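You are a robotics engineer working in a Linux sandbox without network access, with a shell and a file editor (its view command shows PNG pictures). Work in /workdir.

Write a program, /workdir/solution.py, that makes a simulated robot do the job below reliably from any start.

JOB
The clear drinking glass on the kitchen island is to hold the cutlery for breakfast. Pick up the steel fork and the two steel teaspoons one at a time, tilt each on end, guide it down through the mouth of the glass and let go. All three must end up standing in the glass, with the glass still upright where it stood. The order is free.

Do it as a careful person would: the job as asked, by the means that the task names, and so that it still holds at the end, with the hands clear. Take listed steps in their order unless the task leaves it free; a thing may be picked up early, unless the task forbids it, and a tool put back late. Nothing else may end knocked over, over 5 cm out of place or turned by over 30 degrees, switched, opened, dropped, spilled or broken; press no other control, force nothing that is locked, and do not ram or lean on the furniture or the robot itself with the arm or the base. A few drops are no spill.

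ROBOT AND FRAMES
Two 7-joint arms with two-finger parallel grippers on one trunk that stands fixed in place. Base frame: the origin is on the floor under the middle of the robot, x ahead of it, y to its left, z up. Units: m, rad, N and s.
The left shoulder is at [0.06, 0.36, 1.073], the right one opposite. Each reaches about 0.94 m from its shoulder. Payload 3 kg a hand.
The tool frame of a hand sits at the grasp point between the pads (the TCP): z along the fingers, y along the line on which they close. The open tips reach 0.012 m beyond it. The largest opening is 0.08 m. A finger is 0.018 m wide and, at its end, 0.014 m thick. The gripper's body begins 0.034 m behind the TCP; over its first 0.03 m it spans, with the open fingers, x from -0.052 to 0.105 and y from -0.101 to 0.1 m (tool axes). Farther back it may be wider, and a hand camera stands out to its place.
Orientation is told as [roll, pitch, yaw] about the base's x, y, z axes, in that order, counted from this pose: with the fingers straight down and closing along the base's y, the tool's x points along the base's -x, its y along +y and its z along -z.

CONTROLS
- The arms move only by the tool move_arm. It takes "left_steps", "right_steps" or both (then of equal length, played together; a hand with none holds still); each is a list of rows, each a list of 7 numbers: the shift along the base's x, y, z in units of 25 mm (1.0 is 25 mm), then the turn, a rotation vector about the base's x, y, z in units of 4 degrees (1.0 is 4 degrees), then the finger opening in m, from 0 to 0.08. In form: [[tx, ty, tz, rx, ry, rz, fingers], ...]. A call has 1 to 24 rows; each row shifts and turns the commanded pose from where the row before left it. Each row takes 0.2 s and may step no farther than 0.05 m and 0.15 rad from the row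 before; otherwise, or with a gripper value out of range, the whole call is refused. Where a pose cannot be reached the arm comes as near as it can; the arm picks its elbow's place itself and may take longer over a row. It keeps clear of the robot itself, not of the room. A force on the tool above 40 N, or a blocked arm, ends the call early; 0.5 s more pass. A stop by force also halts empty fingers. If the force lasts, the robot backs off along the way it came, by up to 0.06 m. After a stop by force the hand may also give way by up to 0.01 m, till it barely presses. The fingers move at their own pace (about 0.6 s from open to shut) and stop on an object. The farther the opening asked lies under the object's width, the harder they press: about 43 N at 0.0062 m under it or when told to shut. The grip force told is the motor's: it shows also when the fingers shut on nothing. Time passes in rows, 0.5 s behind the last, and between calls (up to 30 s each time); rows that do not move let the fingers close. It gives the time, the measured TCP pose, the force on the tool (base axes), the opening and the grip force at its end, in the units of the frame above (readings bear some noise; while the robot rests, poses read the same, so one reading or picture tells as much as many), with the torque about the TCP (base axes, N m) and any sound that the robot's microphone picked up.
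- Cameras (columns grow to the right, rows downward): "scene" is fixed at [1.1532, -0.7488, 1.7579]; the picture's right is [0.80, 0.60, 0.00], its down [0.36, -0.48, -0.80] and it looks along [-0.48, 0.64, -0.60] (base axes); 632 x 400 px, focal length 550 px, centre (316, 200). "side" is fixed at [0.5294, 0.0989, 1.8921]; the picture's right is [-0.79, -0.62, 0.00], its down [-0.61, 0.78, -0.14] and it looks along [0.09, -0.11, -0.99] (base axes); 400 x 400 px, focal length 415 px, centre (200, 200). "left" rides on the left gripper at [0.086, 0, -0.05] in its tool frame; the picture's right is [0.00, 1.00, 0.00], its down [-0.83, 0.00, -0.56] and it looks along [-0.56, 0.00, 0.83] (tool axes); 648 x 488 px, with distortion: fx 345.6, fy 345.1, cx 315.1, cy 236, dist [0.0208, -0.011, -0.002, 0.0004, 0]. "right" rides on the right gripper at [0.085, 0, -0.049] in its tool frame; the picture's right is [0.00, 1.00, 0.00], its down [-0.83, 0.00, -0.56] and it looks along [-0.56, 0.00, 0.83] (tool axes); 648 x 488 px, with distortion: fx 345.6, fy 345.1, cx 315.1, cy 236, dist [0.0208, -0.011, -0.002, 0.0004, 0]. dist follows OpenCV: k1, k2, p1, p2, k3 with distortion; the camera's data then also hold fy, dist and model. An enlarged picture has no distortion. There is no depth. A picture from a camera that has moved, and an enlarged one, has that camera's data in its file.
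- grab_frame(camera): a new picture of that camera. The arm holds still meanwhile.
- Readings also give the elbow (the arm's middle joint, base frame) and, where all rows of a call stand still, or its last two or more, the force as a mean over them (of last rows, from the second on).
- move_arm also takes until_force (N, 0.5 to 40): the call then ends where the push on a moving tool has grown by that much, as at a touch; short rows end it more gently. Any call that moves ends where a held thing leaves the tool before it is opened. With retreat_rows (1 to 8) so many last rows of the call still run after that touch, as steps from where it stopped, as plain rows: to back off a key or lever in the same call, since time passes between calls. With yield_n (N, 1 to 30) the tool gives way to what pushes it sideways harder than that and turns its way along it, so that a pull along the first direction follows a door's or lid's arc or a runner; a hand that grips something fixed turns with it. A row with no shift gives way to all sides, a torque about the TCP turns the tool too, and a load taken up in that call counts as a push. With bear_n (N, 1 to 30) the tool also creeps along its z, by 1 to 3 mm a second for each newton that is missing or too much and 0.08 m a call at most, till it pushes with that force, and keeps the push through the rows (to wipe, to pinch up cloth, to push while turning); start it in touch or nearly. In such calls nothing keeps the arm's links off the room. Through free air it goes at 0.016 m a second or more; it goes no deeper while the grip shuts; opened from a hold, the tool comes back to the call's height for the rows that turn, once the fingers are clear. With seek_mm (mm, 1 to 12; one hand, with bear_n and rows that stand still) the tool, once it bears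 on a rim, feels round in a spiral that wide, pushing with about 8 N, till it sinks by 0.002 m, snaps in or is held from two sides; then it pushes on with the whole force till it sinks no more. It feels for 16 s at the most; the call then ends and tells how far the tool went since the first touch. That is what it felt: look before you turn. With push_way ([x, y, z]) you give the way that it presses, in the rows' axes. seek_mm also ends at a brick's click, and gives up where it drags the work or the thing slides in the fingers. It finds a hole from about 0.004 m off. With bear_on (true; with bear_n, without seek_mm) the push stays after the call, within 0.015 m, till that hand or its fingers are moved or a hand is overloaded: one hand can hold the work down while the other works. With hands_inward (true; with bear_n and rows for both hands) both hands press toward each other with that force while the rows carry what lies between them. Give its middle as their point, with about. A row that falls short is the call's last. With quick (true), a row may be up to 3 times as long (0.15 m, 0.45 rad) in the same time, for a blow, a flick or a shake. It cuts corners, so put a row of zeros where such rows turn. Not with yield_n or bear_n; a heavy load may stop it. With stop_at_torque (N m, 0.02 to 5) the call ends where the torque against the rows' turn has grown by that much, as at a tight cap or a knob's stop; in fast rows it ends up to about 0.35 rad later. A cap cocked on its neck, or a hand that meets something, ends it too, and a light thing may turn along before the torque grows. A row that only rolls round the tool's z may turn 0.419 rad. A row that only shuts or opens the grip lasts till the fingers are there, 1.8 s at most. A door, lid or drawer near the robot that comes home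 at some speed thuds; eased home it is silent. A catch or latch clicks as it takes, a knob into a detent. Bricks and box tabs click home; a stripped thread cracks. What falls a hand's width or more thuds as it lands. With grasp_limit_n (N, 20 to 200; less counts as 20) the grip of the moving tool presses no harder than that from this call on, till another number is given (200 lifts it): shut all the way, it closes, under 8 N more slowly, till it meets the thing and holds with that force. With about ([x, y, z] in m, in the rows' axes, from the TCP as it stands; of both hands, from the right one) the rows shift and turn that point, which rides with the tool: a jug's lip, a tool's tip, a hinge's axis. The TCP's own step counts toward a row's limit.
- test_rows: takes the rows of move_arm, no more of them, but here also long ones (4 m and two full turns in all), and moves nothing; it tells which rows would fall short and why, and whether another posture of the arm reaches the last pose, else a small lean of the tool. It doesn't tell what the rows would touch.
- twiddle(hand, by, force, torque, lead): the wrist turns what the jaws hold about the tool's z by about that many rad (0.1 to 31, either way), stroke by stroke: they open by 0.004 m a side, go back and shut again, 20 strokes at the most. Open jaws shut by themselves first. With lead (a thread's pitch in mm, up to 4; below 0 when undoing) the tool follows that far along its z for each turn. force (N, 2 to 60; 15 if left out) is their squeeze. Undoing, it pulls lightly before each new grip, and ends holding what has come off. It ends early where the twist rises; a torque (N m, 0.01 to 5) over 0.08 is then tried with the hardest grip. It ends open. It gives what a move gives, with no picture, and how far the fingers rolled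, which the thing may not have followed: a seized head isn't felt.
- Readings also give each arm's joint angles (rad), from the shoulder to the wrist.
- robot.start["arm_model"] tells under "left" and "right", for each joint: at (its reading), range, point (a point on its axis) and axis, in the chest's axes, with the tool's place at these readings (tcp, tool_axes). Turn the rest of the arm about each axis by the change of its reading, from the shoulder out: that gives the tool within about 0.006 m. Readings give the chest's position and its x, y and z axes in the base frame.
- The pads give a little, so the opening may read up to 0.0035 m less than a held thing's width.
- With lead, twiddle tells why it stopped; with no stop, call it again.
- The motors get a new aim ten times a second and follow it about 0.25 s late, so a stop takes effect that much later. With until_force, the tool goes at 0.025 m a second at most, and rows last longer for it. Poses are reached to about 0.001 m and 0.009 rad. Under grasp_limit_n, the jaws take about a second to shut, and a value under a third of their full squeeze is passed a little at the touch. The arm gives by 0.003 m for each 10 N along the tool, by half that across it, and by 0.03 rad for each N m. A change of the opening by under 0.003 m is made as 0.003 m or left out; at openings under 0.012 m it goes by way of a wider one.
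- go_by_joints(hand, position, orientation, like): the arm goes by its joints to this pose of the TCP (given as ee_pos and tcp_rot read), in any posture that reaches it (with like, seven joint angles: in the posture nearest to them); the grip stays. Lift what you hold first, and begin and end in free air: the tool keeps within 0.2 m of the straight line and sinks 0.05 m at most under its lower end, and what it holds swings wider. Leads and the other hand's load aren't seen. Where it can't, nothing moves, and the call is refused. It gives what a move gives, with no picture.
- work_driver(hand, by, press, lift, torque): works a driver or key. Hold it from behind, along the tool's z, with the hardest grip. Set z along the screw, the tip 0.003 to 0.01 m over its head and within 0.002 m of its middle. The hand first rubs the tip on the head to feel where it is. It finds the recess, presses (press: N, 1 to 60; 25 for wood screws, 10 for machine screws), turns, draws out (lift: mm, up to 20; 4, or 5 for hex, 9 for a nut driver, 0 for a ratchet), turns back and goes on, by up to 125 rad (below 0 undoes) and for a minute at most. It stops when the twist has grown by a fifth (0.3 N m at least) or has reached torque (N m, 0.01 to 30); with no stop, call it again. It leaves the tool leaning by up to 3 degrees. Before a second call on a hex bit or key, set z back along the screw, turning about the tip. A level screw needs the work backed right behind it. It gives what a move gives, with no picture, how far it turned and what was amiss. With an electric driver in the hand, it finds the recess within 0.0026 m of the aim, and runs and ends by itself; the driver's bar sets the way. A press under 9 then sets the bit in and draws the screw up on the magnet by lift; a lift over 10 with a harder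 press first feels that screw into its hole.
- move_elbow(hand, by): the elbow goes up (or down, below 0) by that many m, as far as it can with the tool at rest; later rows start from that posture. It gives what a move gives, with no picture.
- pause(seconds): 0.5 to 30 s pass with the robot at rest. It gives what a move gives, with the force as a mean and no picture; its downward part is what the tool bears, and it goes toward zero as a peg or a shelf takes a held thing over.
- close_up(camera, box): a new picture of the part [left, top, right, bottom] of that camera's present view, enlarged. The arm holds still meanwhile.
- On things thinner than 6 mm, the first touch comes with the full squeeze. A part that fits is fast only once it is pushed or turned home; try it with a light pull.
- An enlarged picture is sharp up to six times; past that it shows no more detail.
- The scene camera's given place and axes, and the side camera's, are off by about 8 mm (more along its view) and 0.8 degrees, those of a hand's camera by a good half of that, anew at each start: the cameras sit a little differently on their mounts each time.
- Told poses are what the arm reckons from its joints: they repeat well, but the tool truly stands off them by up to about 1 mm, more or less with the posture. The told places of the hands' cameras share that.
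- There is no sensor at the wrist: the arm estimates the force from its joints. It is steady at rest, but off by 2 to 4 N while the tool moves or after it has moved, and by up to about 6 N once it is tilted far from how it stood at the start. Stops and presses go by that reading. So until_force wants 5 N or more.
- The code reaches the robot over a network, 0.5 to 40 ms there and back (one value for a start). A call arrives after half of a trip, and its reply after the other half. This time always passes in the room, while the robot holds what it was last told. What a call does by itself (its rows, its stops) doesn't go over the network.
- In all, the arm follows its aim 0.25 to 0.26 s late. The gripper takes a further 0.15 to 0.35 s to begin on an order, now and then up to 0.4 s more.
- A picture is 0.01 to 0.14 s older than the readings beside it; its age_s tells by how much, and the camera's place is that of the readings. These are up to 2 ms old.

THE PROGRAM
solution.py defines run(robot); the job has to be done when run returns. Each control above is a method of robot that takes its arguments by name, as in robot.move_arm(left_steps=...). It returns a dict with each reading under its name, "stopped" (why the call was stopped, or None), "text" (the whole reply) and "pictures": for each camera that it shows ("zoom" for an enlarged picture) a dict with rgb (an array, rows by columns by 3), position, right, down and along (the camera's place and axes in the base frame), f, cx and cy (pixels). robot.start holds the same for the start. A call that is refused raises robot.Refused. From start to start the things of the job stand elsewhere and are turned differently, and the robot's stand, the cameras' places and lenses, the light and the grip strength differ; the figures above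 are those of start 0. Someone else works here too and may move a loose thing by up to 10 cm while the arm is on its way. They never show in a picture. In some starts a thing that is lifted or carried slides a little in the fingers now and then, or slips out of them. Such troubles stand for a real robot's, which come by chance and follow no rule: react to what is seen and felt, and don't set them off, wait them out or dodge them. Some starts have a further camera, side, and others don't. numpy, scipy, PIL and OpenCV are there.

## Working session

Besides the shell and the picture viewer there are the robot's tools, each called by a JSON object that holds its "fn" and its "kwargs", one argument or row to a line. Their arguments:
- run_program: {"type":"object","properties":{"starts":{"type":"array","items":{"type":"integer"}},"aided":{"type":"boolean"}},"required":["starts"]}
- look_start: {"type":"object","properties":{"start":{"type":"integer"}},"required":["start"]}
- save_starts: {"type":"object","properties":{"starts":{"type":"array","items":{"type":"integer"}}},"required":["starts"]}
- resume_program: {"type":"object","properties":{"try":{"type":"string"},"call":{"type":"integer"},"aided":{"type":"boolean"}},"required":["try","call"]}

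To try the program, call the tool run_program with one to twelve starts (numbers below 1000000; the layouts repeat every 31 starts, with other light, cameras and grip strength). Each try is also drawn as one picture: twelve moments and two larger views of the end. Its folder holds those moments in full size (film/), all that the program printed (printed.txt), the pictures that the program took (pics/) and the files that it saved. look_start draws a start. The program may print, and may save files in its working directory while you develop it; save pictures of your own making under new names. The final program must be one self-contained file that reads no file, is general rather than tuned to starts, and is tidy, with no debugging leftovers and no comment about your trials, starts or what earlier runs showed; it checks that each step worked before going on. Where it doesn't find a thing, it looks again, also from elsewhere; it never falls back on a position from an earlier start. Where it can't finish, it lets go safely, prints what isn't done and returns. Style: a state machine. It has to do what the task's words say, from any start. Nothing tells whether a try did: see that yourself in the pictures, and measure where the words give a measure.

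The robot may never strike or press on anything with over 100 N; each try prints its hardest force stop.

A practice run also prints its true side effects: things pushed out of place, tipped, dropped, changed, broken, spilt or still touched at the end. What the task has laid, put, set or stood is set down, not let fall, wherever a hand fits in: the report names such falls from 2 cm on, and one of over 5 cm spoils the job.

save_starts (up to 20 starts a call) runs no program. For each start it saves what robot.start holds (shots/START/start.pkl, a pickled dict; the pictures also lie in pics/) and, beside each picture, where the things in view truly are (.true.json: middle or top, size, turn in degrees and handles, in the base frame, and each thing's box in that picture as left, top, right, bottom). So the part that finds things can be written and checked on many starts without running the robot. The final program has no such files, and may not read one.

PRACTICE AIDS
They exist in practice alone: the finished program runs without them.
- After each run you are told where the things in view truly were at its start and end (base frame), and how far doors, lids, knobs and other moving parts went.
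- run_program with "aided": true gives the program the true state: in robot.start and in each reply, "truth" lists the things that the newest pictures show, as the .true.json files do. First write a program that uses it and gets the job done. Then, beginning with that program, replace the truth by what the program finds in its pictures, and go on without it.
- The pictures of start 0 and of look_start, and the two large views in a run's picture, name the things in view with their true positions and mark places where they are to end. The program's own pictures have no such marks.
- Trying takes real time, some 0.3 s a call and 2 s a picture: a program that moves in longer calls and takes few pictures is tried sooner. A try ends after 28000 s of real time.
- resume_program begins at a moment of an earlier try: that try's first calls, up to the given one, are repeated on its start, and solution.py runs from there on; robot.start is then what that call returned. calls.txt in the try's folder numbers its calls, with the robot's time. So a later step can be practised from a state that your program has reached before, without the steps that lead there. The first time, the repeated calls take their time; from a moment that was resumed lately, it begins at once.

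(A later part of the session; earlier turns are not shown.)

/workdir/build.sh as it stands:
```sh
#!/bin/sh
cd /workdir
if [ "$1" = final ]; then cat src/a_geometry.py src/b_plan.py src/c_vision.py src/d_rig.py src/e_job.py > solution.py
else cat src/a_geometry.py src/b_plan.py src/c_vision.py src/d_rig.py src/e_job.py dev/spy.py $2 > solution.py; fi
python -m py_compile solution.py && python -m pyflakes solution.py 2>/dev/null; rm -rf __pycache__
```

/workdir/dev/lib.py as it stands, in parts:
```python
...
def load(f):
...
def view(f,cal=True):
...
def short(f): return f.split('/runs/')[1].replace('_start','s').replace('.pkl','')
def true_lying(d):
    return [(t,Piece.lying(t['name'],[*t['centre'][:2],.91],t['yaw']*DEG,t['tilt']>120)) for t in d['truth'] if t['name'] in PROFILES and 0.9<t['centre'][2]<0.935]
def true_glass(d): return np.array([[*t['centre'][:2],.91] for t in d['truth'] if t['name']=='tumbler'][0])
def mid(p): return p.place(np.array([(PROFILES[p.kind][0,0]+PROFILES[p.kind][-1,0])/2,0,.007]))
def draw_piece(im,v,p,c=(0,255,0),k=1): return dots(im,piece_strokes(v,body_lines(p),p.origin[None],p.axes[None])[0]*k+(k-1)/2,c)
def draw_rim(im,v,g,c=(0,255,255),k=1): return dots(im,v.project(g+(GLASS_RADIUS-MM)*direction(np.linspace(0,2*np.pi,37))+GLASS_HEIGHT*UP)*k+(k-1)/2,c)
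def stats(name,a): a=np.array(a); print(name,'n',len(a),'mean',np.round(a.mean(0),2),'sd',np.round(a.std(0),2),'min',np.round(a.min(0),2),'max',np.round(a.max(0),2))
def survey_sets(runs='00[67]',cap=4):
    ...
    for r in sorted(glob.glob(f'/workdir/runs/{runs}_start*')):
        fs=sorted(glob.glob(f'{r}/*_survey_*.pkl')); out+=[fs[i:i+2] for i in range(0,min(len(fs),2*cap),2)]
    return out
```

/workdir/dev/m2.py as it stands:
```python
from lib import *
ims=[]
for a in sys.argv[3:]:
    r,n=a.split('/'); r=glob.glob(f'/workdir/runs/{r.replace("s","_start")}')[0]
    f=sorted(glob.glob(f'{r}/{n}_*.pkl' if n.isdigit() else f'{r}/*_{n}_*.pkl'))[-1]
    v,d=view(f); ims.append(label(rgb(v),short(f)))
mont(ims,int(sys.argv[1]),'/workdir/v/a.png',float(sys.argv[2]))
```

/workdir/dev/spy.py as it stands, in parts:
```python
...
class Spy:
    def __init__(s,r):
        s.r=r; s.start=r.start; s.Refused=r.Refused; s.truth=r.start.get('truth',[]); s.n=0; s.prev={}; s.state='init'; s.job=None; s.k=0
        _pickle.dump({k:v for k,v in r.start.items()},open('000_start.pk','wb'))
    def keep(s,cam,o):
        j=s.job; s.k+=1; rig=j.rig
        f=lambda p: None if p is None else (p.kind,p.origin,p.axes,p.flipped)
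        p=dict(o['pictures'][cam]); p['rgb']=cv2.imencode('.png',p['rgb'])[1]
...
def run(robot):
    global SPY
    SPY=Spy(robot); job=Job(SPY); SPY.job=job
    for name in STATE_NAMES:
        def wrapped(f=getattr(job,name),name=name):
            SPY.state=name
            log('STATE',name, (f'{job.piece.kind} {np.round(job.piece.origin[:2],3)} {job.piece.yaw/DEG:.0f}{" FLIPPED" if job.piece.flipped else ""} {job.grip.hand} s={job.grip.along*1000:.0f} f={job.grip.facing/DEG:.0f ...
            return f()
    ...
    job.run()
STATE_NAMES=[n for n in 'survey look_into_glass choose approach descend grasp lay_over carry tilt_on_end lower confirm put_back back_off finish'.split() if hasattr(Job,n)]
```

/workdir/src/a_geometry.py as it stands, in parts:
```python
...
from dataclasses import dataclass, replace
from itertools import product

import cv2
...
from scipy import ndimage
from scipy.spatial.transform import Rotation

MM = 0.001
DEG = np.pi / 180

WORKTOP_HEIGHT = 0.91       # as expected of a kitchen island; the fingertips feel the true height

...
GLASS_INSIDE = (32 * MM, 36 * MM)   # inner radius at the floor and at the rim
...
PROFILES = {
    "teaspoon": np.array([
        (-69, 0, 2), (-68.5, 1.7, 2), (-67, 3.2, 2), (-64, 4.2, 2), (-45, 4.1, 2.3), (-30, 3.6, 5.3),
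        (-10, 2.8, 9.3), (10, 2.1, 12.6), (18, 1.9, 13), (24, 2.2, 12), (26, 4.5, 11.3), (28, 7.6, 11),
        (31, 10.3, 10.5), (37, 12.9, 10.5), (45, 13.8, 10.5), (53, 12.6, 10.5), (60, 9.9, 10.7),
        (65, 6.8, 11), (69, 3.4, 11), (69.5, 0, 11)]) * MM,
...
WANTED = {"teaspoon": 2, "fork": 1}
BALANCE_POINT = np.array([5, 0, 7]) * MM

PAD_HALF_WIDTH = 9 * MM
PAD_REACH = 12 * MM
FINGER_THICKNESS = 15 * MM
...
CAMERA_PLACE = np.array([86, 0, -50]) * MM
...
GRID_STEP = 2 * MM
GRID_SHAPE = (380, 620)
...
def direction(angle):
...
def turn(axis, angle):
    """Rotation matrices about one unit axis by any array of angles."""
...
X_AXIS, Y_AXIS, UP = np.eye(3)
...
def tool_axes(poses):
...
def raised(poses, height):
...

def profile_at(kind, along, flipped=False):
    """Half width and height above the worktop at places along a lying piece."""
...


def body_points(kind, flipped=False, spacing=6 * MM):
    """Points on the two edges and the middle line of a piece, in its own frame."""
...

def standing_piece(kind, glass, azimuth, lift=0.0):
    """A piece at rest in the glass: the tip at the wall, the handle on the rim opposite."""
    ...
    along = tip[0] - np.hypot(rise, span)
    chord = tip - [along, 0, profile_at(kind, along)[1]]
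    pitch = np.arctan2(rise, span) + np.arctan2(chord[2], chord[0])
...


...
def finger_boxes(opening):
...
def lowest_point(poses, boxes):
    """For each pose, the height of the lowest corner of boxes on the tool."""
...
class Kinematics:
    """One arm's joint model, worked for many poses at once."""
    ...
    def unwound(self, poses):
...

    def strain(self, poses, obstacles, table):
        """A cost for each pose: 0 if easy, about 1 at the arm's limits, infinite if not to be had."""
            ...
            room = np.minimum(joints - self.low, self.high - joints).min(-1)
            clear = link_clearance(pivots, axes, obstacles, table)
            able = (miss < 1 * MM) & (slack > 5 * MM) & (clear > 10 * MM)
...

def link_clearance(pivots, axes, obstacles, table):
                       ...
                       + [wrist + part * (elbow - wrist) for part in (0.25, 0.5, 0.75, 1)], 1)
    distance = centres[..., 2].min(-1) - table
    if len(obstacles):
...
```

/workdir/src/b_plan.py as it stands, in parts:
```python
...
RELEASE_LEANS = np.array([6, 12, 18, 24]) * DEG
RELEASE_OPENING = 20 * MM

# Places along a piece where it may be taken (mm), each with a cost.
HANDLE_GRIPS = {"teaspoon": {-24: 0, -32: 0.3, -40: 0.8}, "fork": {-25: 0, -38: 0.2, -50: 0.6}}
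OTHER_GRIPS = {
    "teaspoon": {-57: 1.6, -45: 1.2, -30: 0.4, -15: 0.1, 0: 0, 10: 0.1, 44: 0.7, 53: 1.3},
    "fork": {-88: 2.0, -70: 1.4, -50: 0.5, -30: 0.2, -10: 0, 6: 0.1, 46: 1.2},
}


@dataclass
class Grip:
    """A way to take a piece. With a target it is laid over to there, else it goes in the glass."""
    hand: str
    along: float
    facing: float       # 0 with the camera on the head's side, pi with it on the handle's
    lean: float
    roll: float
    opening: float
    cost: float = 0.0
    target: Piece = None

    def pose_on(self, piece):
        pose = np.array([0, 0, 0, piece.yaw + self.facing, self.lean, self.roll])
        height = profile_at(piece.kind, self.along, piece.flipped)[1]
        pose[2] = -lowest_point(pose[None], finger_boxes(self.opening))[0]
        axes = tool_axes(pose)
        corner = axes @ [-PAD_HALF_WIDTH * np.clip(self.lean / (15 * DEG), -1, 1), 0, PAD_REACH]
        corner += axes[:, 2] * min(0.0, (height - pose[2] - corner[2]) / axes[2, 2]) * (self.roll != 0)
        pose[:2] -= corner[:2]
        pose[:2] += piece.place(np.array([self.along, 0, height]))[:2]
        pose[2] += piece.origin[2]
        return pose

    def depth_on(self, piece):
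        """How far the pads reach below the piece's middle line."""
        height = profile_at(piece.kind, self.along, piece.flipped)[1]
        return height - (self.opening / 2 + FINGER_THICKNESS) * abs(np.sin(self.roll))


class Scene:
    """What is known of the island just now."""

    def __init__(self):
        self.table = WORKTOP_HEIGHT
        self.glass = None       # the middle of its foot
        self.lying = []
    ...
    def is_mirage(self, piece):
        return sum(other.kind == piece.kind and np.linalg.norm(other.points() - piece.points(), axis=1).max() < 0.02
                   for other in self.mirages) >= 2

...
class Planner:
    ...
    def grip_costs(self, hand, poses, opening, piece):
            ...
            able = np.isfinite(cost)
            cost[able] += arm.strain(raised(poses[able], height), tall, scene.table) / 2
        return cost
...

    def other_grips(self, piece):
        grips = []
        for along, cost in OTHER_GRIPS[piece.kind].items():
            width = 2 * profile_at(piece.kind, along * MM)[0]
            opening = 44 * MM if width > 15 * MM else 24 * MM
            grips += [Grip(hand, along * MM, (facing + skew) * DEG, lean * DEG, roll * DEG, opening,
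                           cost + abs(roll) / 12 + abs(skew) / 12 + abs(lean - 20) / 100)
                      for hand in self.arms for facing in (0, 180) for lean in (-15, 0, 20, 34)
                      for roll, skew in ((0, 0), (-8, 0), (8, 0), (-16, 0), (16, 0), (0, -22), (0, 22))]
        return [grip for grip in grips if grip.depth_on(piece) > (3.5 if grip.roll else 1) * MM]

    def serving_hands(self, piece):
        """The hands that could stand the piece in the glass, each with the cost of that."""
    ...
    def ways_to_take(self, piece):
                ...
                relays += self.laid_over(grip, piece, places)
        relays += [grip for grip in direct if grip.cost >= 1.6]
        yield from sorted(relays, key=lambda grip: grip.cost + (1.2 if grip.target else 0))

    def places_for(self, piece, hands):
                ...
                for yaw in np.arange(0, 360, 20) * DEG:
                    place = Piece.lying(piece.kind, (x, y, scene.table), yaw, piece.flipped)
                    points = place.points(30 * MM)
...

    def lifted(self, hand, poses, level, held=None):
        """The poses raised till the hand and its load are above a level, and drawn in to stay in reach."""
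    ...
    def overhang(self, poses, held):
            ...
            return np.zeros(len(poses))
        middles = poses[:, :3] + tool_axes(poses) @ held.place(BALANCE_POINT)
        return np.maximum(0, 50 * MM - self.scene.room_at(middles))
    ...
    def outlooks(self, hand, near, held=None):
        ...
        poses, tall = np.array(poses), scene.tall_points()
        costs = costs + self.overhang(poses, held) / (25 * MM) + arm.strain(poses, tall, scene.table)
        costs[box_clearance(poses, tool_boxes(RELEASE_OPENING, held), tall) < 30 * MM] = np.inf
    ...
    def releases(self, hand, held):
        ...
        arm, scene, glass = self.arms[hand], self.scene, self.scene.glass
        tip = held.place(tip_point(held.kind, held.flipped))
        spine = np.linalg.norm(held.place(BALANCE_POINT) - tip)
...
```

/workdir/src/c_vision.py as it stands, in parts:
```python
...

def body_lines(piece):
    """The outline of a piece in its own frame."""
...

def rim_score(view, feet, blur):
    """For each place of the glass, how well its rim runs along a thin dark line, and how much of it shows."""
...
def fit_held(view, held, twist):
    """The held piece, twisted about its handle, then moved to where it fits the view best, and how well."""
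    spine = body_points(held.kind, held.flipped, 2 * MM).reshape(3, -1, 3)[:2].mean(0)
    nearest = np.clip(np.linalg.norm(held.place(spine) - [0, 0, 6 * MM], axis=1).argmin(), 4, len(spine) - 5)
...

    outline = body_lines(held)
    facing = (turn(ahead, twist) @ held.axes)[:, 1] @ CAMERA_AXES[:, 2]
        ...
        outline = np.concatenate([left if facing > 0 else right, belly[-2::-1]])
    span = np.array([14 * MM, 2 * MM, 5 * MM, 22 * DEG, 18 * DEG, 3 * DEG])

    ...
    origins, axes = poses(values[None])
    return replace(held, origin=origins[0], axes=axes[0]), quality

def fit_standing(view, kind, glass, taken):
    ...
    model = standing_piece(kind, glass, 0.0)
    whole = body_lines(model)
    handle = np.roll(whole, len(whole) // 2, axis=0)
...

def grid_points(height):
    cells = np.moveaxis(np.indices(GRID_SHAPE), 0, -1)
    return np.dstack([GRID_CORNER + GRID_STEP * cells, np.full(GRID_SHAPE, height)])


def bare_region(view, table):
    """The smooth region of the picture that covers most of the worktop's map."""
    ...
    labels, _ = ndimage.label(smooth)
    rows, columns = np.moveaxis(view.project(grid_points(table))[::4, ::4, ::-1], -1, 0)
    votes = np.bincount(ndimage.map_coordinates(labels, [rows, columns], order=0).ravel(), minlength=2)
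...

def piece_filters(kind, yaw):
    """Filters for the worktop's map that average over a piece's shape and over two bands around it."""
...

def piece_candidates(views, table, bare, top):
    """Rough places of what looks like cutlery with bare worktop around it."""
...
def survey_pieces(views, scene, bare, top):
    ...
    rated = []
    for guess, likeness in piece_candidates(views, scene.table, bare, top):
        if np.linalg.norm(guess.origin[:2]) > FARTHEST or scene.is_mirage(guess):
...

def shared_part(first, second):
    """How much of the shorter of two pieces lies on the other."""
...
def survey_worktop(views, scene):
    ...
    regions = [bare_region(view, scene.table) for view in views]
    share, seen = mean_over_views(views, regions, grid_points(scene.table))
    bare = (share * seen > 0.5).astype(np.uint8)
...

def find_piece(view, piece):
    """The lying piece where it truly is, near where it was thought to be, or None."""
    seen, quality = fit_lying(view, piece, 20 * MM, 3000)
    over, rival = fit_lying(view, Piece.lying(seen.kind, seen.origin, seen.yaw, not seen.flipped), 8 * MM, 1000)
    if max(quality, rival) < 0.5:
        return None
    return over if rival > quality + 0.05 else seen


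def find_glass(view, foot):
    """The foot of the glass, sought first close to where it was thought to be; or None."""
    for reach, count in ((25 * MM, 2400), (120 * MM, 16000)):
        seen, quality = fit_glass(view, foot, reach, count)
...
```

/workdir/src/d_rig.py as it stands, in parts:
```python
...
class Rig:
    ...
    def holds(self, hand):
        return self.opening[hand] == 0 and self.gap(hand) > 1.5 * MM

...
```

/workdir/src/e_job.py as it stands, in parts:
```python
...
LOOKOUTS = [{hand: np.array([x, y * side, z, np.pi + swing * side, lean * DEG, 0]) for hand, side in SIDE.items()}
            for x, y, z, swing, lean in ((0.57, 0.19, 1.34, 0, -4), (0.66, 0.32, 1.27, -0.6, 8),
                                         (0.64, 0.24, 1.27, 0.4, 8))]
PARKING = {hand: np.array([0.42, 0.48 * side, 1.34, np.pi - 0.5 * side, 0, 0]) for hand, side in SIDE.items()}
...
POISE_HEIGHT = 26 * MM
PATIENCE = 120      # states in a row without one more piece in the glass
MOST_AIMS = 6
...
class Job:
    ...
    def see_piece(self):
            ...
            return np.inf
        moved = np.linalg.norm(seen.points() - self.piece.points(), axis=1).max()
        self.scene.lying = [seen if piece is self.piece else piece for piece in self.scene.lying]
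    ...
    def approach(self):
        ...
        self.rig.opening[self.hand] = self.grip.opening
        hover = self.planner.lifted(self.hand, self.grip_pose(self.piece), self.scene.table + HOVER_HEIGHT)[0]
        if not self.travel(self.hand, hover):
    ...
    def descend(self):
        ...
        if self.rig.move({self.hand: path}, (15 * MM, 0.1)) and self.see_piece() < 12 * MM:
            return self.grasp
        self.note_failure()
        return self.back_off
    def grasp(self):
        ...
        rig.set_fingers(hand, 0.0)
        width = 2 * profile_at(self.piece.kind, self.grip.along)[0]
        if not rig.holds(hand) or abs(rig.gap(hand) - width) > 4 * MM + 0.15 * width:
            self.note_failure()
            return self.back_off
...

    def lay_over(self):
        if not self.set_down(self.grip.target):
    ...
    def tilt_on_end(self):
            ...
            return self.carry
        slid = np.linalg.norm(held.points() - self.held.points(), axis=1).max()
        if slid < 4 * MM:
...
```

```bash
cd /workdir; cp -r src src_v1; python - <<'E'
import re
def sub(s,a,b,n=1):
    assert s.count(a)>=1,a
    return s.replace(a,b) if n==0 else s.replace(a,b,n)
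s=open('src/a_geometry.py').read()
i=s.index('def profile_at'); j=s.index('def standing_piece')
s=s[:i]+'''def half_width(kind, along):
    return np.interp(along, *PROFILES[kind].T[:2])


def spine_point(kind, along):
    """The middle between a piece's edges at places along it, in its own frame."""
    return np.stack([along, 0 * along, np.interp(along, *PROFILES[kind].T[::2])], -1)


def tip_point(kind):
    return spine_point(kind, PROFILES[kind][-1, 0])


@cache
def body_lines(kind, spacing):
    """Points along the right edge, the left edge and the underside of a piece, in its own frame."""
    places, widths, _ = PROFILES[kind].T
    way = np.r_[0, np.cumsum(np.hypot(np.diff(places), np.diff(widths)))]
    along = np.interp(np.linspace(0, way[-1], int(way[-1] / spacing) + 1), way, places)
    spine, width = spine_point(kind, along), half_width(kind, along)[:, None]
    hollow = 0.7 * width * (along[:, None] > 24 * MM) * (kind == "teaspoon")
    return np.array([spine - width * Y_AXIS, spine + width * Y_AXIS, spine - np.maximum(hollow, THICKNESS) * UP])


@cache
def resting(kind, posture):
    """The axes of a piece that lies along x, rolled by so many quarter turns, and its balance point's height."""
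    axes = turn(Y_AXIS, np.arange(-15, 15, 0.25) * DEG) @ turn(X_AXIS, posture * np.pi / 2)
    heights = ((BALANCE_POINT - body_lines(kind, 2 * MM).reshape(-1, 3)) @ axes[:, 2].T).max(0)
    return axes[heights.argmin()], heights.min()


@dataclass
class Piece:
    """A piece of cutlery; its x axis points to its head. Frame: the base's, or a hand's if held."""
    kind: str
    origin: np.ndarray
    axes: np.ndarray

    @staticmethod
    def lying(kind, spot, yaw, posture):
        axes, height = resting(kind, posture)
        axes = turn(UP, yaw) @ axes
        return Piece(kind, np.r_[spot[:2], WORKTOP_HEIGHT + height] - axes @ BALANCE_POINT, axes)

    @property
    def middle(self):
        return self.place(BALANCE_POINT)

    @property
    def tip(self):
        return self.place(tip_point(self.kind))

    @property
    def yaw(self):
        return np.arctan2(self.axes[1, 0], self.axes[0, 0])

    @property
    def posture(self):
        return round(np.arctan2(*self.axes[2, 1:]) / (np.pi / 2)) % 4

    def place(self, points):
        return self.origin + points @ self.axes.T

    def points(self, spacing=6 * MM):
        return self.place(body_lines(self.kind, spacing).reshape(-1, 3))

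    def offset_from(self, other):
        """How far the piece's spine is, at most, from that of another."""
        spine = spine_point(self.kind, PROFILES[self.kind][:, 0])
        return np.linalg.norm(self.place(spine) - other.place(spine), axis=1).max()

    def outline(self, eye):
        """The piece's outline as seen from a place, in its own frame."""
        lines = body_lines(self.kind, 2.5 * MM)
        leftward = (lines * np.cross(X_AXIS, lines[2] - (eye - self.origin) @ self.axes)).sum(-1)
        stations = np.arange(lines.shape[1])
        return np.concatenate([lines[leftward.argmax(0), stations], lines[leftward.argmin(0), stations][-2::-1]])

    def into(self, origin, axes):
        return Piece(self.kind, (self.origin - origin) @ axes, axes.T @ self.axes)


'''+s[j:]
s=sub(s,"chord = tip - [along, 0, profile_at(kind, along)[1]]","chord = tip - spine_point(kind, along)")
s=sub(s,"from itertools import product\n","from functools import cache\nfrom itertools import product\n")
s=sub(s,"BALANCE_POINT = np.array([5, 0, 7]) * MM\n",'''THICKNESS = 1.7 * MM
BALANCE_POINT = np.array([5, 0, 7]) * MM
# How a piece can lie, in quarter turns about its length: face up, face down, or on an edge.
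POSTURES = {"teaspoon": (0, 2), "fork": (0, 2, 1, 3)}
''')
s=sub(s,"# as expected of a kitchen island; the fingertips feel the true height","# of a kitchen island; the fingertips feel for it before each grip")
s=sub(s,"def strain(self, poses, obstacles, table):","def strain(self, poses, obstacles):")
s=sub(s,"link_clearance(pivots, axes, obstacles, table)","link_clearance(pivots, axes, obstacles)",0)
s=sub(s,".min(-1) - table",".min(-1) - WORKTOP_HEIGHT")
open('src/a_geometry.py','w').write(s)

s=open('src/b_plan.py').read()
i=s.index('OTHER_GRIPS = {'); j=s.index('class Scene:')
s=s[:i]+'''OTHER_GRIPS = {
    "teaspoon": {-45: 1.2, -30: 0.4, -15: 0.1, 0: 0, 10: 0.1},
    "fork": {-70: 1.4, -50: 0.5, -30: 0.2, -10: 0, 6: 0.1},
}


@dataclass
class Grip:
    """A way to take a piece. With a target it is laid over to there, else it goes in the glass.

    With no opening, the shut fingertips press on the piece and draw it to the target.
    """
    hand: str
    along: float
    facing: float       # 0 with the camera on the head's side, pi with it on the handle's
    lean: float
    roll: float
    opening: float
    cost: float = 0.0
    target: Piece = None

    def pose_on(self, piece):
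        behind, point, ahead = piece.place(spine_point(piece.kind, self.along + np.array([-8, 0, 8]) * MM))
        pose = np.array([0, 0, 0, np.arctan2(*(ahead - behind)[1::-1]) + self.facing, self.lean, self.roll])
        pose[2] = WORKTOP_HEIGHT - lowest_point(pose[None], finger_boxes(self.opening))[0]
        axes = tool_axes(pose)
        corner = axes @ [-PAD_HALF_WIDTH * np.clip(self.lean / (15 * DEG), -1, 1), 0, PAD_REACH]
        corner += axes[:, 2] * min(0.0, (point[2] - pose[2] - corner[2]) / axes[2, 2]) * (self.roll != 0)
        pose[:2] = (point - corner)[:2]
        if not self.opening:
            pose[2] += point[2] + abs(piece.axes[2, 1]) * half_width(piece.kind, self.along) - WORKTOP_HEIGHT
        return pose

    def depth_on(self, piece):
        """How far the pads reach below the piece's spine."""
        height = piece.place(spine_point(piece.kind, self.along))[2] - WORKTOP_HEIGHT
        return height - (self.opening / 2 + FINGER_THICKNESS) * abs(np.sin(self.roll))


'''+s[j:]
s=sub(s,"        self.table = WORKTOP_HEIGHT\n","")
s=s.replace(", scene.table) / 2",") / 2").replace("arm.strain(poses, tall, scene.table)","arm.strain(poses, tall)")
s=sub(s,"np.linalg.norm(other.points() - piece.points(), axis=1).max() < 0.02\n                   for","other.offset_from(piece) < 20 * MM for")
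s=sub(s,"Piece.lying(piece.kind, (x, y, scene.table), yaw, piece.flipped)","Piece.lying(piece.kind, (x, y), yaw, piece.posture)")
s=s.replace("scene.table","WORKTOP_HEIGHT").replace("self.table","WORKTOP_HEIGHT")
s=sub(s,"held.place(tip_point(held.kind, held.flipped))","held.tip",0)
s=sub(s,"held.place(BALANCE_POINT)","held.middle",0)
i=s.index('    def other_grips'); j=s.index('    def serving_hands')
s=s[:i]+'''    def other_grips(self, piece):
        grips = [Grip(hand, along * MM, (facing + skew) * DEG, lean * DEG, roll * DEG, 24 * MM,
                      cost + abs(roll) / 12 + abs(skew) / 12 + abs(lean - 20) / 100)
                 for along, cost in OTHER_GRIPS[piece.kind].items()
                 for hand in self.arms for facing in (0, 180) for lean in (-15, 0, 20, 34)
                 for roll, skew in ((0, 0), (-8, 0), (8, 0), (-16, 0), (16, 0), (0, -22), (0, 22))]
        return [grip for grip in grips if grip.depth_on(piece) > (3.5 if grip.roll else 1) * MM]

'''+s[j:]
s=sub(s,'''        relays += [grip for grip in direct if grip.cost >= 1.6]
''','''        relays += [grip for grip in direct if grip.cost >= 1.6] + self.drags(piece)
''')
s=sub(s,'''    def lifted(self''','''    def drags(self, piece):
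        """Ways to draw the piece along the worktop to where it has more room."""
        scene = self.scene
        tall, low = scene.tall_points()[:, :2], scene.low_points(piece)[:, :2]
        shifts = (direction(np.arange(0, 360, 20) * DEG)[:, None] * [[50 * MM], [90 * MM]]).reshape(-1, 3)
        sweeps = piece.points(15 * MM) + np.linspace(0, shifts, 6, axis=1)[:, :, None]
        crowding = np.exp(-scene.room_at(sweeps).min(-1) / (20 * MM))
        for points, scale in ((tall, 50 * MM), (low, 20 * MM)):
            if len(points):
                crowding += np.exp(-KDTree(points).query(sweeps[..., :2])[0].min(-1) / scale)
        costs = 3 * crowding[:, -1] + 2 * np.linalg.norm(piece.middle[:2] + shifts[:, :2] - OPEN_SPOT, axis=1)
        costs[(crowding > np.maximum(crowding[:, :1] + 0.02, 0.6)).any(1)] = np.inf
        places = [(DRAG_COST + cost, replace(piece, origin=piece.origin + shift))
                  for cost, shift in zip(costs, shifts) if np.isfinite(cost)]
        grips = self.rated([Grip(hand, along * MM, facing * DEG, lean * DEG, 0.0, 0.0, abs(along) / 60 + lean / 100)
                            for hand in self.arms for along in (-30, -10, 10) for facing in range(0, 360, 30)
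                            for lean in (0, 20, 40)], piece)
        return [way for grip in grips[:6] for way in self.laid_over(grip, piece, places)]

    def lifted(self''')
s=sub(s,"RELEASE_OPENING = 20 * MM\n","RELEASE_OPENING = 20 * MM\nOPEN_SPOT = np.array([0.7, 0.0])    # well within both arms' reach\nDRAG_COST = 2.5\n")
open('src/b_plan.py','w').write(s)
s=open('src/a_geometry.py').read()
s=sub(s,"from scipy.spatial.transform","from scipy.spatial import KDTree\nfrom scipy.spatial.transform")
open('src/a_geometry.py','w').write(s)

s=open('src/c_vision.py').read()
i=s.index('def body_lines'); j=s.index('def rim_score')
s=s[:i]+'''def fit_lying(view, piece, posture, reach, count):
    """The piece in a posture, moved by up to reach to where it fits the view best, and how well it fits."""
    model = Piece.lying(piece.kind, piece.middle, piece.yaw, posture)
    outline = model.outline(view.position)
    pivot = np.r_[model.middle[:2], WORKTOP_HEIGHT]
    level = turn(UP, piece.yaw)

    def poses(values):
        turns = turn(UP, values[:, 2]) @ turn(level[:, 0], values[:, 3])
        return pivot + values[:, :2] @ level.T[:2] + turns @ (model.origin - pivot), turns @ model.axes

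    rocks = piece.kind == "teaspoon" or posture % 2
    span = np.array([reach, reach, 5 * DEG + reach / 0.15, (20 if rocks else 2) * DEG])
    coarsest = 0.15 * reach * view.focal[0] / np.linalg.norm(pivot - view.position)
    values, quality = search(lambda values, blur: piece_score(view, outline, *poses(values), blur, True),
                             span, count, np.clip(coarsest, 1.5, 6))
    origins, axes = poses(values[None])
    return Piece(piece.kind, origins[0], axes[0]), quality


'''+s[j:]
s=sub(s,"spine = body_points(held.kind, held.flipped, 2 * MM).reshape(3, -1, 3)[:2].mean(0)","spine = body_lines(held.kind, 2 * MM)[:2].mean(0)")
i=s.index('    outline = body_lines(held)'); j=s.index('    span = np.array([14 * MM')
s=s[:i]+'''    outline = Piece(held.kind, *(part[0] for part in poses(np.zeros((1, 6))))).outline(CAMERA_PLACE)
'''+s[j:]
s=sub(s,"replace(held, origin=origins[0], axes=axes[0])","Piece(held.kind, origins[0], axes[0])")
s=sub(s,"whole = body_lines(model)","whole = model.outline(model.place(UP))")
s=sub(s,"def grid_points(height):","def grid_points():"); s=sub(s,"np.full(GRID_SHAPE, height)","np.full(GRID_SHAPE, WORKTOP_HEIGHT)")
s=s.replace("grid_points(table)","grid_points()").replace("grid_points(scene.table)","grid_points()").replace(", scene.table","").replace(", table,",",").replace("(view, table)","(view)")
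i=s.index('def piece_filters'); j=s.index('def shared_part')
s=s[:i]+'''def piece_filters(kind, yaw, posture):
    """Filters for the worktop's map that average over a piece's shape and over two bands around it."""
    piece = Piece.lying(kind, (0, 0), yaw, posture)
    corners = piece.place(piece.outline(piece.middle + UP))[:, 1::-1] / GRID_STEP + 64
    shape = cv2.fillPoly(np.ones((129, 129), np.uint8), [np.round(16 * corners).astype(np.int32)], 0, shift=4)
    distance = cv2.distanceTransform(shape, cv2.DIST_L2, 5) * GRID_STEP
    masks = distance == 0, np.abs(distance - 8.5 * MM) < 4 * MM, np.abs(distance - 19 * MM) < 4 * MM
    return [(mask / mask.sum()).astype(np.float32) for mask in masks]


def piece_candidates(views, bare, top):
    """Rough places of what looks like cutlery with bare worktop around it, each with its likeness."""
    points = grid_points()
    busy, _ = mean_over_views(views, [view.busy for view in views], points + 7 * MM * UP)
    busy = (busy * cv2.erode(top, disc(6 * MM))).astype(np.float32)
    taken = (top > bare).astype(np.float32)
    for kind, posture in product(WANTED, (0, 1, 3)):
        if posture not in POSTURES[kind]:
            continue
        best, best_yaw = np.zeros(GRID_SHAPE, np.float32), np.zeros(GRID_SHAPE)
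        for yaw in np.arange(0, 360, 6) * DEG:
            inside, near, far = piece_filters(kind, yaw, posture)
            scores = cv2.filter2D(busy, -1, inside - near) - 0.4 * cv2.filter2D(taken, -1, far)
            best_yaw[scores > best] = yaw
            best = np.maximum(best, scores)
        for cell in peaks(best, 15, WANTED[kind] + 5):
            if best[cell] > 0.18:
                yield Piece.lying(kind, points[cell], best_yaw[cell], posture), best[cell]


def survey_pieces(views, scene, bare, top):
    """The pieces that lie on the worktop: the candidates that fit the nearest views best."""
    rated = []
    for guess, likeness in piece_candidates(views, bare, top):
        if np.linalg.norm(guess.middle[:2]) > FARTHEST or scene.is_mirage(guess):
            continue
        clear = [view for view in views if sample(view.unhidden, view.project(guess.points())).mean() > 0.7]
        clear.sort(key=lambda view: np.linalg.norm(view.position - guess.middle))
        fits = [fit_lying(view, guess, guess.posture, 12 * MM, 1200) for view in clear[:2]]
        quality = np.mean([quality for _, quality in fits] or [0])
        if quality > 0.45 and quality + likeness > 0.8:
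            rated.append((quality + likeness + FB[guess.kind,guess.posture%2], fits[0][0]))
    pieces = []; RATED[:]=rated
    for _, piece in sorted(rated, key=lambda entry: -entry[0]):
        room = sum(other.kind == piece.kind for other in pieces) < WANTED[piece.kind]
        in_glass = scene.glass is not None and np.linalg.norm(piece.middle - scene.glass) < GLASS_INSIDE[0]
        if room and not in_glass and all(shared_part(piece, other) < 0.5 for other in pieces):
            pieces.append(piece)
    return pieces
RATED=[]; FB={('fork',0):0,('fork',1):0,('teaspoon',0):0}


'''+s[j:]
i=s.index('def find_piece'); j=s.index('def find_glass')
s=s[:i]+'''def find_piece(view, piece):
    """The lying piece where and how it truly lies, near where it was thought to be, or None."""
    seen, quality = fit_lying(view, piece, piece.posture, 20 * MM, 3000)
    rivals = [fit_lying(view, seen, posture, 14 * MM, 1600)
              for posture in POSTURES[piece.kind] if posture != piece.posture]
    rival, rival_quality = max(rivals, key=lambda fit: fit[1])
    if max(quality, rival_quality) < 0.5:
        return None
    return rival if rival_quality > quality + 0.05 else seen


'''+s[j:]
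open('src/c_vision.py','w').write(s)

s=open('src/d_rig.py').read()
s=sub(s,"self.gap(hand) > 1.5 * MM","self.gap(hand) > 0.8 * MM")
open('src/d_rig.py','w').write(s)

s=open('src/e_job.py').read()
s=s.replace("self.scene.table","WORKTOP_HEIGHT").replace("scene.table","WORKTOP_HEIGHT")
s=sub(s,"np.linalg.norm(seen.points() - self.piece.points(), axis=1).max()","seen.offset_from(self.piece)")
s=sub(s,"np.linalg.norm(held.points() - self.held.points(), axis=1).max()","held.offset_from(self.held)")
s=sub(s,"            return self.grasp\n","            return self.grasp if self.grip.opening else self.drag\n")
s=sub(s,'''        width = 2 * profile_at(self.piece.kind, self.grip.along)[0]
        if not rig.holds(hand) or abs(rig.gap(hand) - width) > 4 * MM + 0.15 * width:
''','''        if not rig.holds(hand) or rig.gap(hand) > 2 * half_width(self.piece.kind, self.grip.along) + 4 * MM:
''')
s=sub(s,'''    def lay_over(self''','''    def drag(self):
        rig, hand = self.rig, self.hand
        pose = self.grip_pose(self.piece)
        self.note_failure()
        if rig.move({hand: [raised(pose, POISE_HEIGHT), raised(pose, 5 * MM)]}, CLOSE_PACE):
            rig.move({hand: raised(pose, -8 * MM)}, TOUCH_PACE, until_force=5)
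            shift = np.r_[self.grip.target.origin - self.piece.origin, 0, 0, 0]
            rig.move({hand: raised(rig.aim[hand], -1.5 * MM)}, TOUCH_PACE)
            rig.move({hand: rig.aim[hand] + shift}, (5 * MM, 0.05))
        return self.back_off

    def lay_over(self''')
s=sub(s,"PATIENCE = 120 ","PATIENCE = 250 ")
open('src/e_job.py','w').write(s)

s=open('dev/lib.py').read()
i=s.index('def true_lying'); j=s.index('def true_glass')
s=s[:i]+'''def mk(t):
    y=t['yaw']*DEG; p=Piece.lying(t['name'],t['centre'],y,0 if t['tilt']<45 else 2 if t['tilt']>135 else 1)
    p.origin[:2]+=(t['centre']-p.place(np.array([0,0,t['size'][2]/2])))[:2]; return p
def true_lying(d):
    return [(t,mk(t)) for t in d['truth'] if t['name'] in PROFILES and 0.9<t['centre'][2]<0.935]
'''+s[j:]
s=s.replace("body_lines(p),p.origin","p.outline(v.position),p.origin")
open('dev/lib.py','w').write(s)
s=open('dev/spy.py').read()
s=s.replace("(p.kind,p.origin,p.axes,p.flipped)","(p.kind,p.origin,p.axes)").replace('{" FLIPPED" if job.piece.flipped else ""}',' P{job.piece.posture}').replace("c={job.grip.cost:.2f} '","c={job.grip.cost:.2f} o={job.grip.opening*1000:.0f} '").replace("descend grasp","descend grasp drag")
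open('dev/spy.py','w').write(s)
E
grep -n "table\|flipped\|profile_at\|body_points\|out_of" src/*.py
cat > dev/t_surv.py <<'E'
import lib; from lib import *
t0=time.time(); n=0; E=[]; M={}
sets=survey_sets('008',2)[int(sys.argv[1])::2]+[[glob.glob(f'/workdir/runs/008_start46/{k:03d}_*.pkl')[0] for k in (a,a+1)] for a in eval(sys.argv[2])]
for fs in sets:
    vd=[view(f) for f in fs]; vs=[v for v,d in vd]; d=vd[0][1]; n+=1
    sc=Scene(); g=survey_worktop(vs,sc); tl=[p for t,p in true_lying(d)]
    eg=np.inf if g is None else np.linalg.norm((g-true_glass(d))[:2])
    e=[min([p.offset_from(q) for q in sc.lying if q.kind==p.kind],default=1) for p in tl]
    if eg>.012 or max(e,default=0)>.016 or len(tl)!=len(sc.lying): print(short(fs[0]),eg,np.round(e,3),[(p.kind,p.posture,p.origin.round(2)) for p in sc.lying])
    else: E.append([eg*1e3,max(e,default=0)*1e3,len(sc.clutter)])
    for p in tl:
        b={}
        for r,q in RATED:
            if shared_part(p,q)>.4: k=q.kind[0]+str(q.posture%2); b[k]=max(b.get(k,0),r)
        me=p.kind[0]+str(p.posture%2)
        for k in b: M.setdefault(me+'-'+k,[]).append(b.get(me,0)-b[k] if k!=me else b[k])
    for r,q in RATED:
        if all(shared_part(p,q)<.3 for p in tl): M.setdefault('false'+q.kind[0]+str(q.posture%2),[]).append(r)
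print((time.time()-t0)/n); stats('ok',E)
for k in sorted(M): stats(k,M[k])
E
ls runs/008_start46 | grep survey | tail -28 | tr '\n' ' ' | sed 's/_survey_//g;s/.pkl//g'
```

```text
112left 113right 116left 117right 120left 121right 124left 125right 129left 130right 132left 133right 134left 135right 136left 137right 142left 143right 144left 145right 146left 147right 152left 153right 154left 155right 156left 157right 
```

```bash
cd /workdir/dev; export OMP_NUM_THREADS=1 OPENBLAS_NUM_THREADS=1; (python t_surv.py 0 "[112,120,129,134]" > /tmp/o1 2>&1 &  python t_surv.py 1 "[116,124,132,142]" > /tmp/o2 2>&1; wait); cat /tmp/o1 /tmp/o2
```

```text
008s46/112_survey_left 0.00038955980410737854 [0.021] [('fork', 3, array([ 0.83, -0.13,  0.92]))]
008s46/120_survey_left 3.066765801151862e-05 [0.02] [('fork', 3, array([ 0.83, -0.13,  0.92]))]
008s46/129_survey_left 0.001264990890412162 [0.021] [('fork', 3, array([ 0.83, -0.13,  0.92]))]
008s46/134_survey_left inf [0.41] [('teaspoon', 0, array([ 0.82, -0.15,  0.91])), ('fork', 3, array([ 0.55, -0.15,  0.92]))]
8.25020918250084
ok n 12 mean [  3.68   4.5  456.25] sd [ 2.04  1.2  56.07] min [  0.55   2.01 348.  ] max [  7.28   6.99 564.  ]
f0-f0 n 12 mean 1.28 sd 0.15 min 1.0 max 1.47
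f0-f1 n 11 mean 0.35 sd 0.12 min 0.11 max 0.5
f0-t0 n 10 mean 0.3 sd 0.08 min 0.19 max 0.4
f1-f0 n 3 mean 0.03 sd 0.02 min 0.01 max 0.06
f1-f1 n 3 mean 1.28 sd 0.0 min 1.28 max 1.28
f1-t0 n 4 mean -0.14 sd 0.43 min -0.88 max 0.12
falsef1 n 2 mean 0.89 sd 0.02 min 0.87 max 0.92
t0-f0 n 20 mean 0.46 sd 0.05 min 0.33 max 0.54
t0-f1 n 4 mean 0.56 sd 0.02 min 0.53 max 0.59
t0-t0 n 24 mean 1.34 sd 0.09 min 1.13 max 1.44
008s43/009_survey_left 0.0025619633673498103 [0.003 0.002] [('fork', 0, array([0.78, 0.24, 0.91])), ('teaspoon', 0, array([ 0.6 , -0.15,  0.91])), ('teaspoon', 0, array([ 0.58, -0.25,  0.91]))]
008s46/116_survey_left 0.0006088073068154645 [0.02] [('fork', 3, array([ 0.83, -0.13,  0.92]))]
008s46/124_survey_left 0.0010620999736579758 [0.021] [('fork', 3, array([ 0.83, -0.13,  0.92]))]
008s46/132_survey_left 5.7249933589690256e-05 [0.021] [('fork', 3, array([ 0.83, -0.13,  0.92]))]
008s46/142_survey_left 0.0008586494447702318 [0.02] [('fork', 3, array([ 0.83, -0.13,  0.92]))]
8.201598569750786
ok n 11 mean [  3.63   4.65 449.91] sd [ 2.23  1.27 61.72] min [  0.53   2.52 361.  ] max [  7.57   6.45 560.  ]
f0-f0 n 12 mean 1.3 sd 0.15 min 1.04 max 1.48
f0-f1 n 11 mean 0.36 sd 0.12 min 0.16 max 0.54
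f0-t0 n 12 mean 0.28 sd 0.12 min 0.07 max 0.43
f1-f0 n 4 mean 0.02 sd 0.01 min 0.01 max 0.03
f1-f1 n 4 mean 1.28 sd 0.02 min 1.26 max 1.3
f1-t0 n 4 mean 0.08 sd 0.04 min 0.04 max 0.15
falset0 n 1 mean 0.82 sd 0.0 min 0.82 max 0.82
t0-f0 n 16 mean 0.47 sd 0.04 min 0.34 max 0.54
t0-f1 n 6 mean 0.58 sd 0.03 min 0.5 max 0.61
t0-t0 n 20 mean 1.32 sd 0.11 min 1.03 max 1.45
```

```bash
cd /workdir/dev; python m2.py 3 .8 008s46/132 008s46/134 008s46/136 008s46/133 008s46/135 008s46/137
```

```text
(no output)
```

View /workdir/v/a.png

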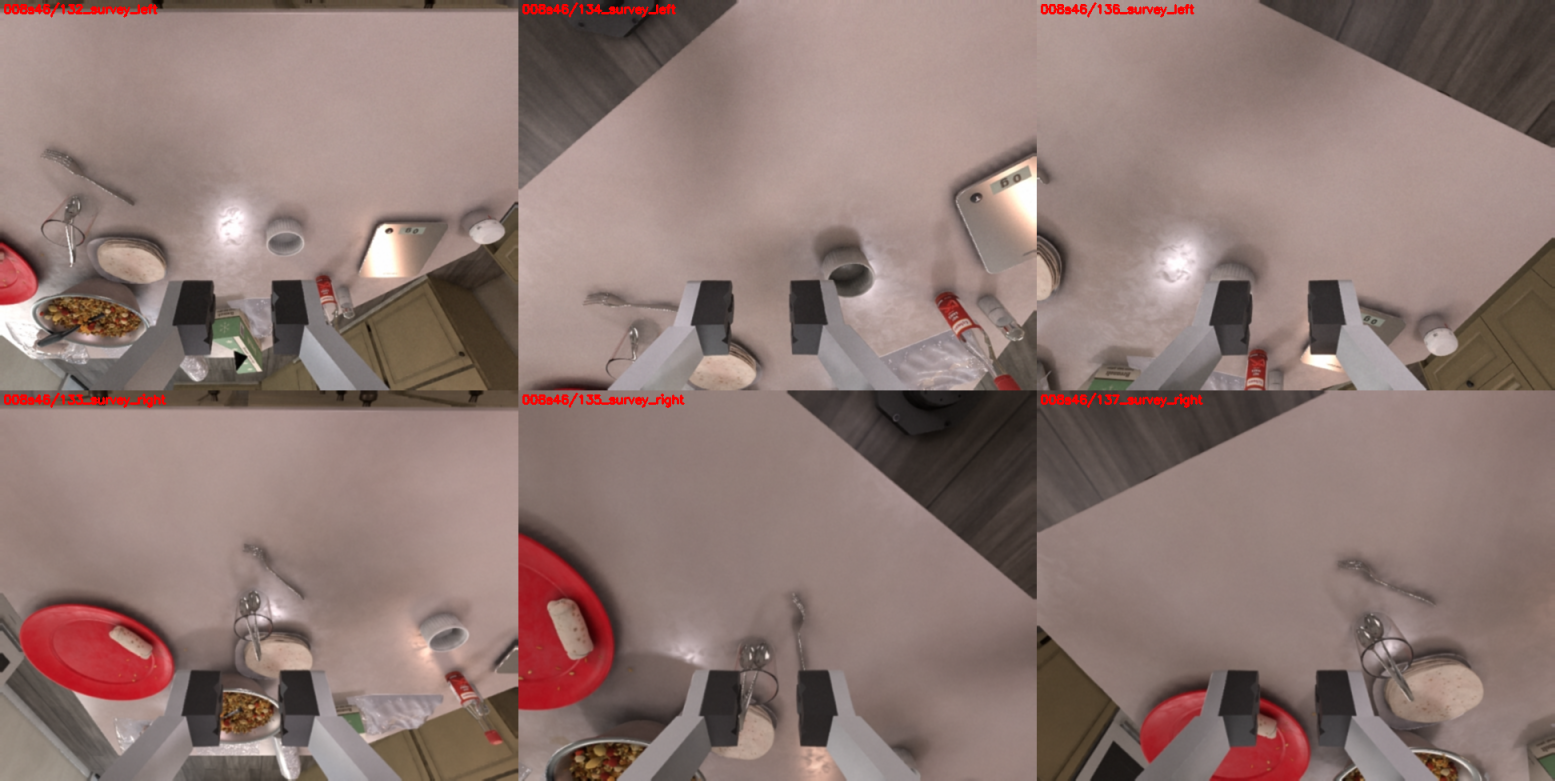

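```bash
cd /workdir; python - <<'E'
def sub(s,a,b,n=1):
    assert s.count(a)>=1,a
    return s.replace(a,b,n)
s=open('src/c_vision.py').read()
i=s.index("        if quality > 0.45 and quality + likeness"); j=s.index("def shared_part")
s=s[:i]+'''        if quality > 0.45:
            rated.append((quality + likeness, fits[0][0]))

    # A teaspoon fits part of a fork, so the fork is favoured. One more than is unaccounted for must be plain to see.
    pieces = []
    for rating, piece in sorted(rated, key=lambda entry: -entry[0] - 0.1 * (entry[1].kind == "fork")):
        lying = sum(other.kind == piece.kind for other in pieces)
        surplus = lying + sum(kind == piece.kind for kind, _ in scene.standing) >= WANTED[piece.kind]
        in_glass = scene.glass is not None and np.linalg.norm(piece.middle - scene.glass) < GLASS_INSIDE[0]
        if (lying < WANTED[piece.kind] and rating > (1.0 if surplus else 0.8) and not in_glass
                and all(shared_part(piece, other) < 0.5 for other in pieces)):
            pieces.append(piece)
    return pieces


'''+s[j:]
open('src/c_vision.py','w').write(s)
s=open('src/e_job.py').read()
s=sub(s,"(0.66, 0.32, 1.27, -0.6, 8),\n                                         (0.64, 0.24, 1.27, 0.4, 8))]","(0.60, 0.32, 1.30, -0.5, 0),\n                                         (0.62, 0.22, 1.30, 0.4, 2))]")
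open('src/e_job.py','w').write(s)
s=open('dev/spy.py').read()
s=sub(s,"        _pickle.dump({k:v for k,v in r.start.items()},open('000_start.pk','wb'))","""        s.first=r.start
        if RESUME:
            s.first=_pickle.load(open(f'/workdir/runs/{RESUME}/000_start.pk','rb')); s.start={**s.first,**r.start}; s.truth=s.start.get('truth',[])
        _pickle.dump({k:v for k,v in s.first.items()},open('000_start.pk','wb'))""")
s=sub(s,"SPY=Spy(robot); job=Job(SPY); SPY.job=job","""SPY=Spy(robot); now=SPY.start; SPY.start=SPY.first; job=Job(SPY); SPY.job=job
    if RESUME:
        rig=job.rig; rig.reading=now; rig.aim={h:rig.arms[h].unwound(rig.measured(h,np.pi)) for h in HANDS}; rig.opening={h:min(.08,rig.gap(h)) for h in HANDS}
    tweak(job)""")
s+="RESUME=None\ndef tweak(job): pass\n"
open('dev/spy.py','w').write(s)
E
cat > dev/x.py <<'E'
RESUME='008_start46'
def tweak(job):
    job.scene.standing=[('teaspoon',0.2),('teaspoon',0.3)]
E
./build.sh dev dev/x.py; sed -n '411,421p' runs/008_start46/log.txt | cut -c1-110; sed -n '437,444p' runs/008_start46/log.txt | cut -c1-110; sed -n '420,423p' runs/008_start46/calls.txt | cut -c1-150; cat > dev/off2.py <<'E'
from lib import *
exec(open('/workdir/src/d_rig.py').read()+open('/workdir/src/e_job.py').read())
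r='/workdir/runs/008_start46'; d=pickle.load(open(r+'/000_start.pk','rb'))
arms={h:Kinematics(d['arm_model'][h],np.array(d['chest position']),np.array(d['chest axes'])) for h in HANDS}
print([arms[h].strain(np.array([l[h] for l in LOOKOUTS]),np.zeros((0,3))) for h in HANDS])
for a in (108,112):
    fs=[glob.glob(f'{r}/{k:03d}_*.pkl')[0] for k in (a,a+1)]; print(short(fs[0]))
    sc=Scene(); sc.glass=survey_worktop([view(f)[0] for f in fs],sc); sc.standing=[('teaspoon',0.2),('teaspoon',0.3)]
    t=time.time(); W=list(Planner(arms,sc).ways_to_take(sc.lying[0])); print(time.time()-t,sc.lying[0].middle,sc.lying[0].posture)
    for g in W[:6]: print(g.hand,g.along,round(g.facing/DEG),round(g.lean/DEG),round(g.roll/DEG),g.opening,round(g.cost,2),g.target and g.target.middle.round(2))
E
cd dev; python off2.py
```

```text
STATE carry 
  [414] t=655.8 r move n=24 [ 0.786  -0.1947  1.0992] h=-166 l=-4 r=-0 gap=0.0 F=[-1.2, -0.5, 0.6] STOP in row
      truth ('fork', (0.837, -0.121, 0.921), -136.0, 0)
STATE put_back 
STATE back_off 
  [415] t=657.0 r move n=1 [ 0.7859 -0.1949  1.0992] h=-166 l=-4 r=-0 gap=28.0 F=[-0.9, -0.9, 0.6]  
  [416] t=658.3 r move n=4 [ 0.786  -0.1952  1.1384] h=-166 l=-4 r=-0 gap=28.0 F=[0.0, -2.7, -0.7]  
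STATE survey 
  [418] t=660.6 r move n=8 [ 0.5695 -0.1909  1.3396] h=-180 l=-4 r=0 gap=20.0 F=[1.1, -1.6, 1.4]  
  [420] t=663.7 l move n=9 [0.5686 0.1905 1.3386] h=-180 l=-5 r=-0 gap=20.3 F=[0.0, 0.0, 0.0]  
STATE choose 
STATE back_off 
  [437] t=693.9 r move n=1 [ 0.7594 -0.1582  0.9951] h=22 l=20 r=-0 gap=43.7 F=[-1.2, -2.4, 1.1]  
  [438] t=695.2 r move n=4 [ 0.7594 -0.1589  1.035 ] h=22 l=20 r=-0 gap=43.7 F=[0.1, -0.7, 0.4]  
STATE survey 
  [440] t=698.9 r move n=15 [ 0.6678 -0.1735  1.2053] h=-76 l=9 r=-0 gap=19.8 F=[0.5, -2.6, 0.3]  
  [441] t=702.4 r move n=15 [ 0.5683 -0.1904  1.3416] h=180 l=-4 r=-0 gap=19.8 F=[0.7, -2.2, 1.4]  
  [443] t=705.5 l move n=9 [0.5691 0.1906 1.3383] h=-180 l=-5 r=-0 gap=20.3 F=[0.1, 0.1, 0.3]  
STATE choose 
420 663.7 s move_arm
421 663.7 s grab_frame
422 663.8 s grab_frame
423 671.6 s test_rows
[array([0.00704526, 0.00327768, 0.02709125]), array([0.00710913, 0.00329792, 0.02736244])]
008s46/108_survey_left
4.545569181442261 [ 0.82605896 -0.13791916  0.92003772] 3
right 0.01 120 40 0 0.0 3.82 [ 0.76 -0.08  0.92]
right 0.01 90 40 0 0.0 3.93 [ 0.76 -0.08  0.92]
right -0.01 90 40 0 0.0 3.98 [ 0.76 -0.08  0.92]
right -0.01 120 40 0 0.0 4.01 [ 0.76 -0.08  0.92]
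right 0.01 150 40 0 0.0 4.02 [ 0.76 -0.08  0.92]
right 0.006 158 34 0 0.024 4.28 [ 0.68 -0.16  0.92]
008s46/112_survey_left
3.7759768962860107 [ 0.82599429 -0.13766737  0.92002888] 3
right 0.01 120 40 0 0.0 3.81 [ 0.76 -0.08  0.92]
right 0.01 90 40 0 0.0 3.92 [ 0.76 -0.08  0.92]
right -0.01 90 40 0 0.0 3.98 [ 0.76 -0.08  0.92]
right -0.01 120 40 0 0.0 4.01 [ 0.76 -0.08  0.92]
right 0.01 150 40 0 0.0 4.01 [ 0.76 -0.08  0.92]
right 0.006 158 34 0 0.024 4.27 [ 0.68 -0.16  0.92]
```

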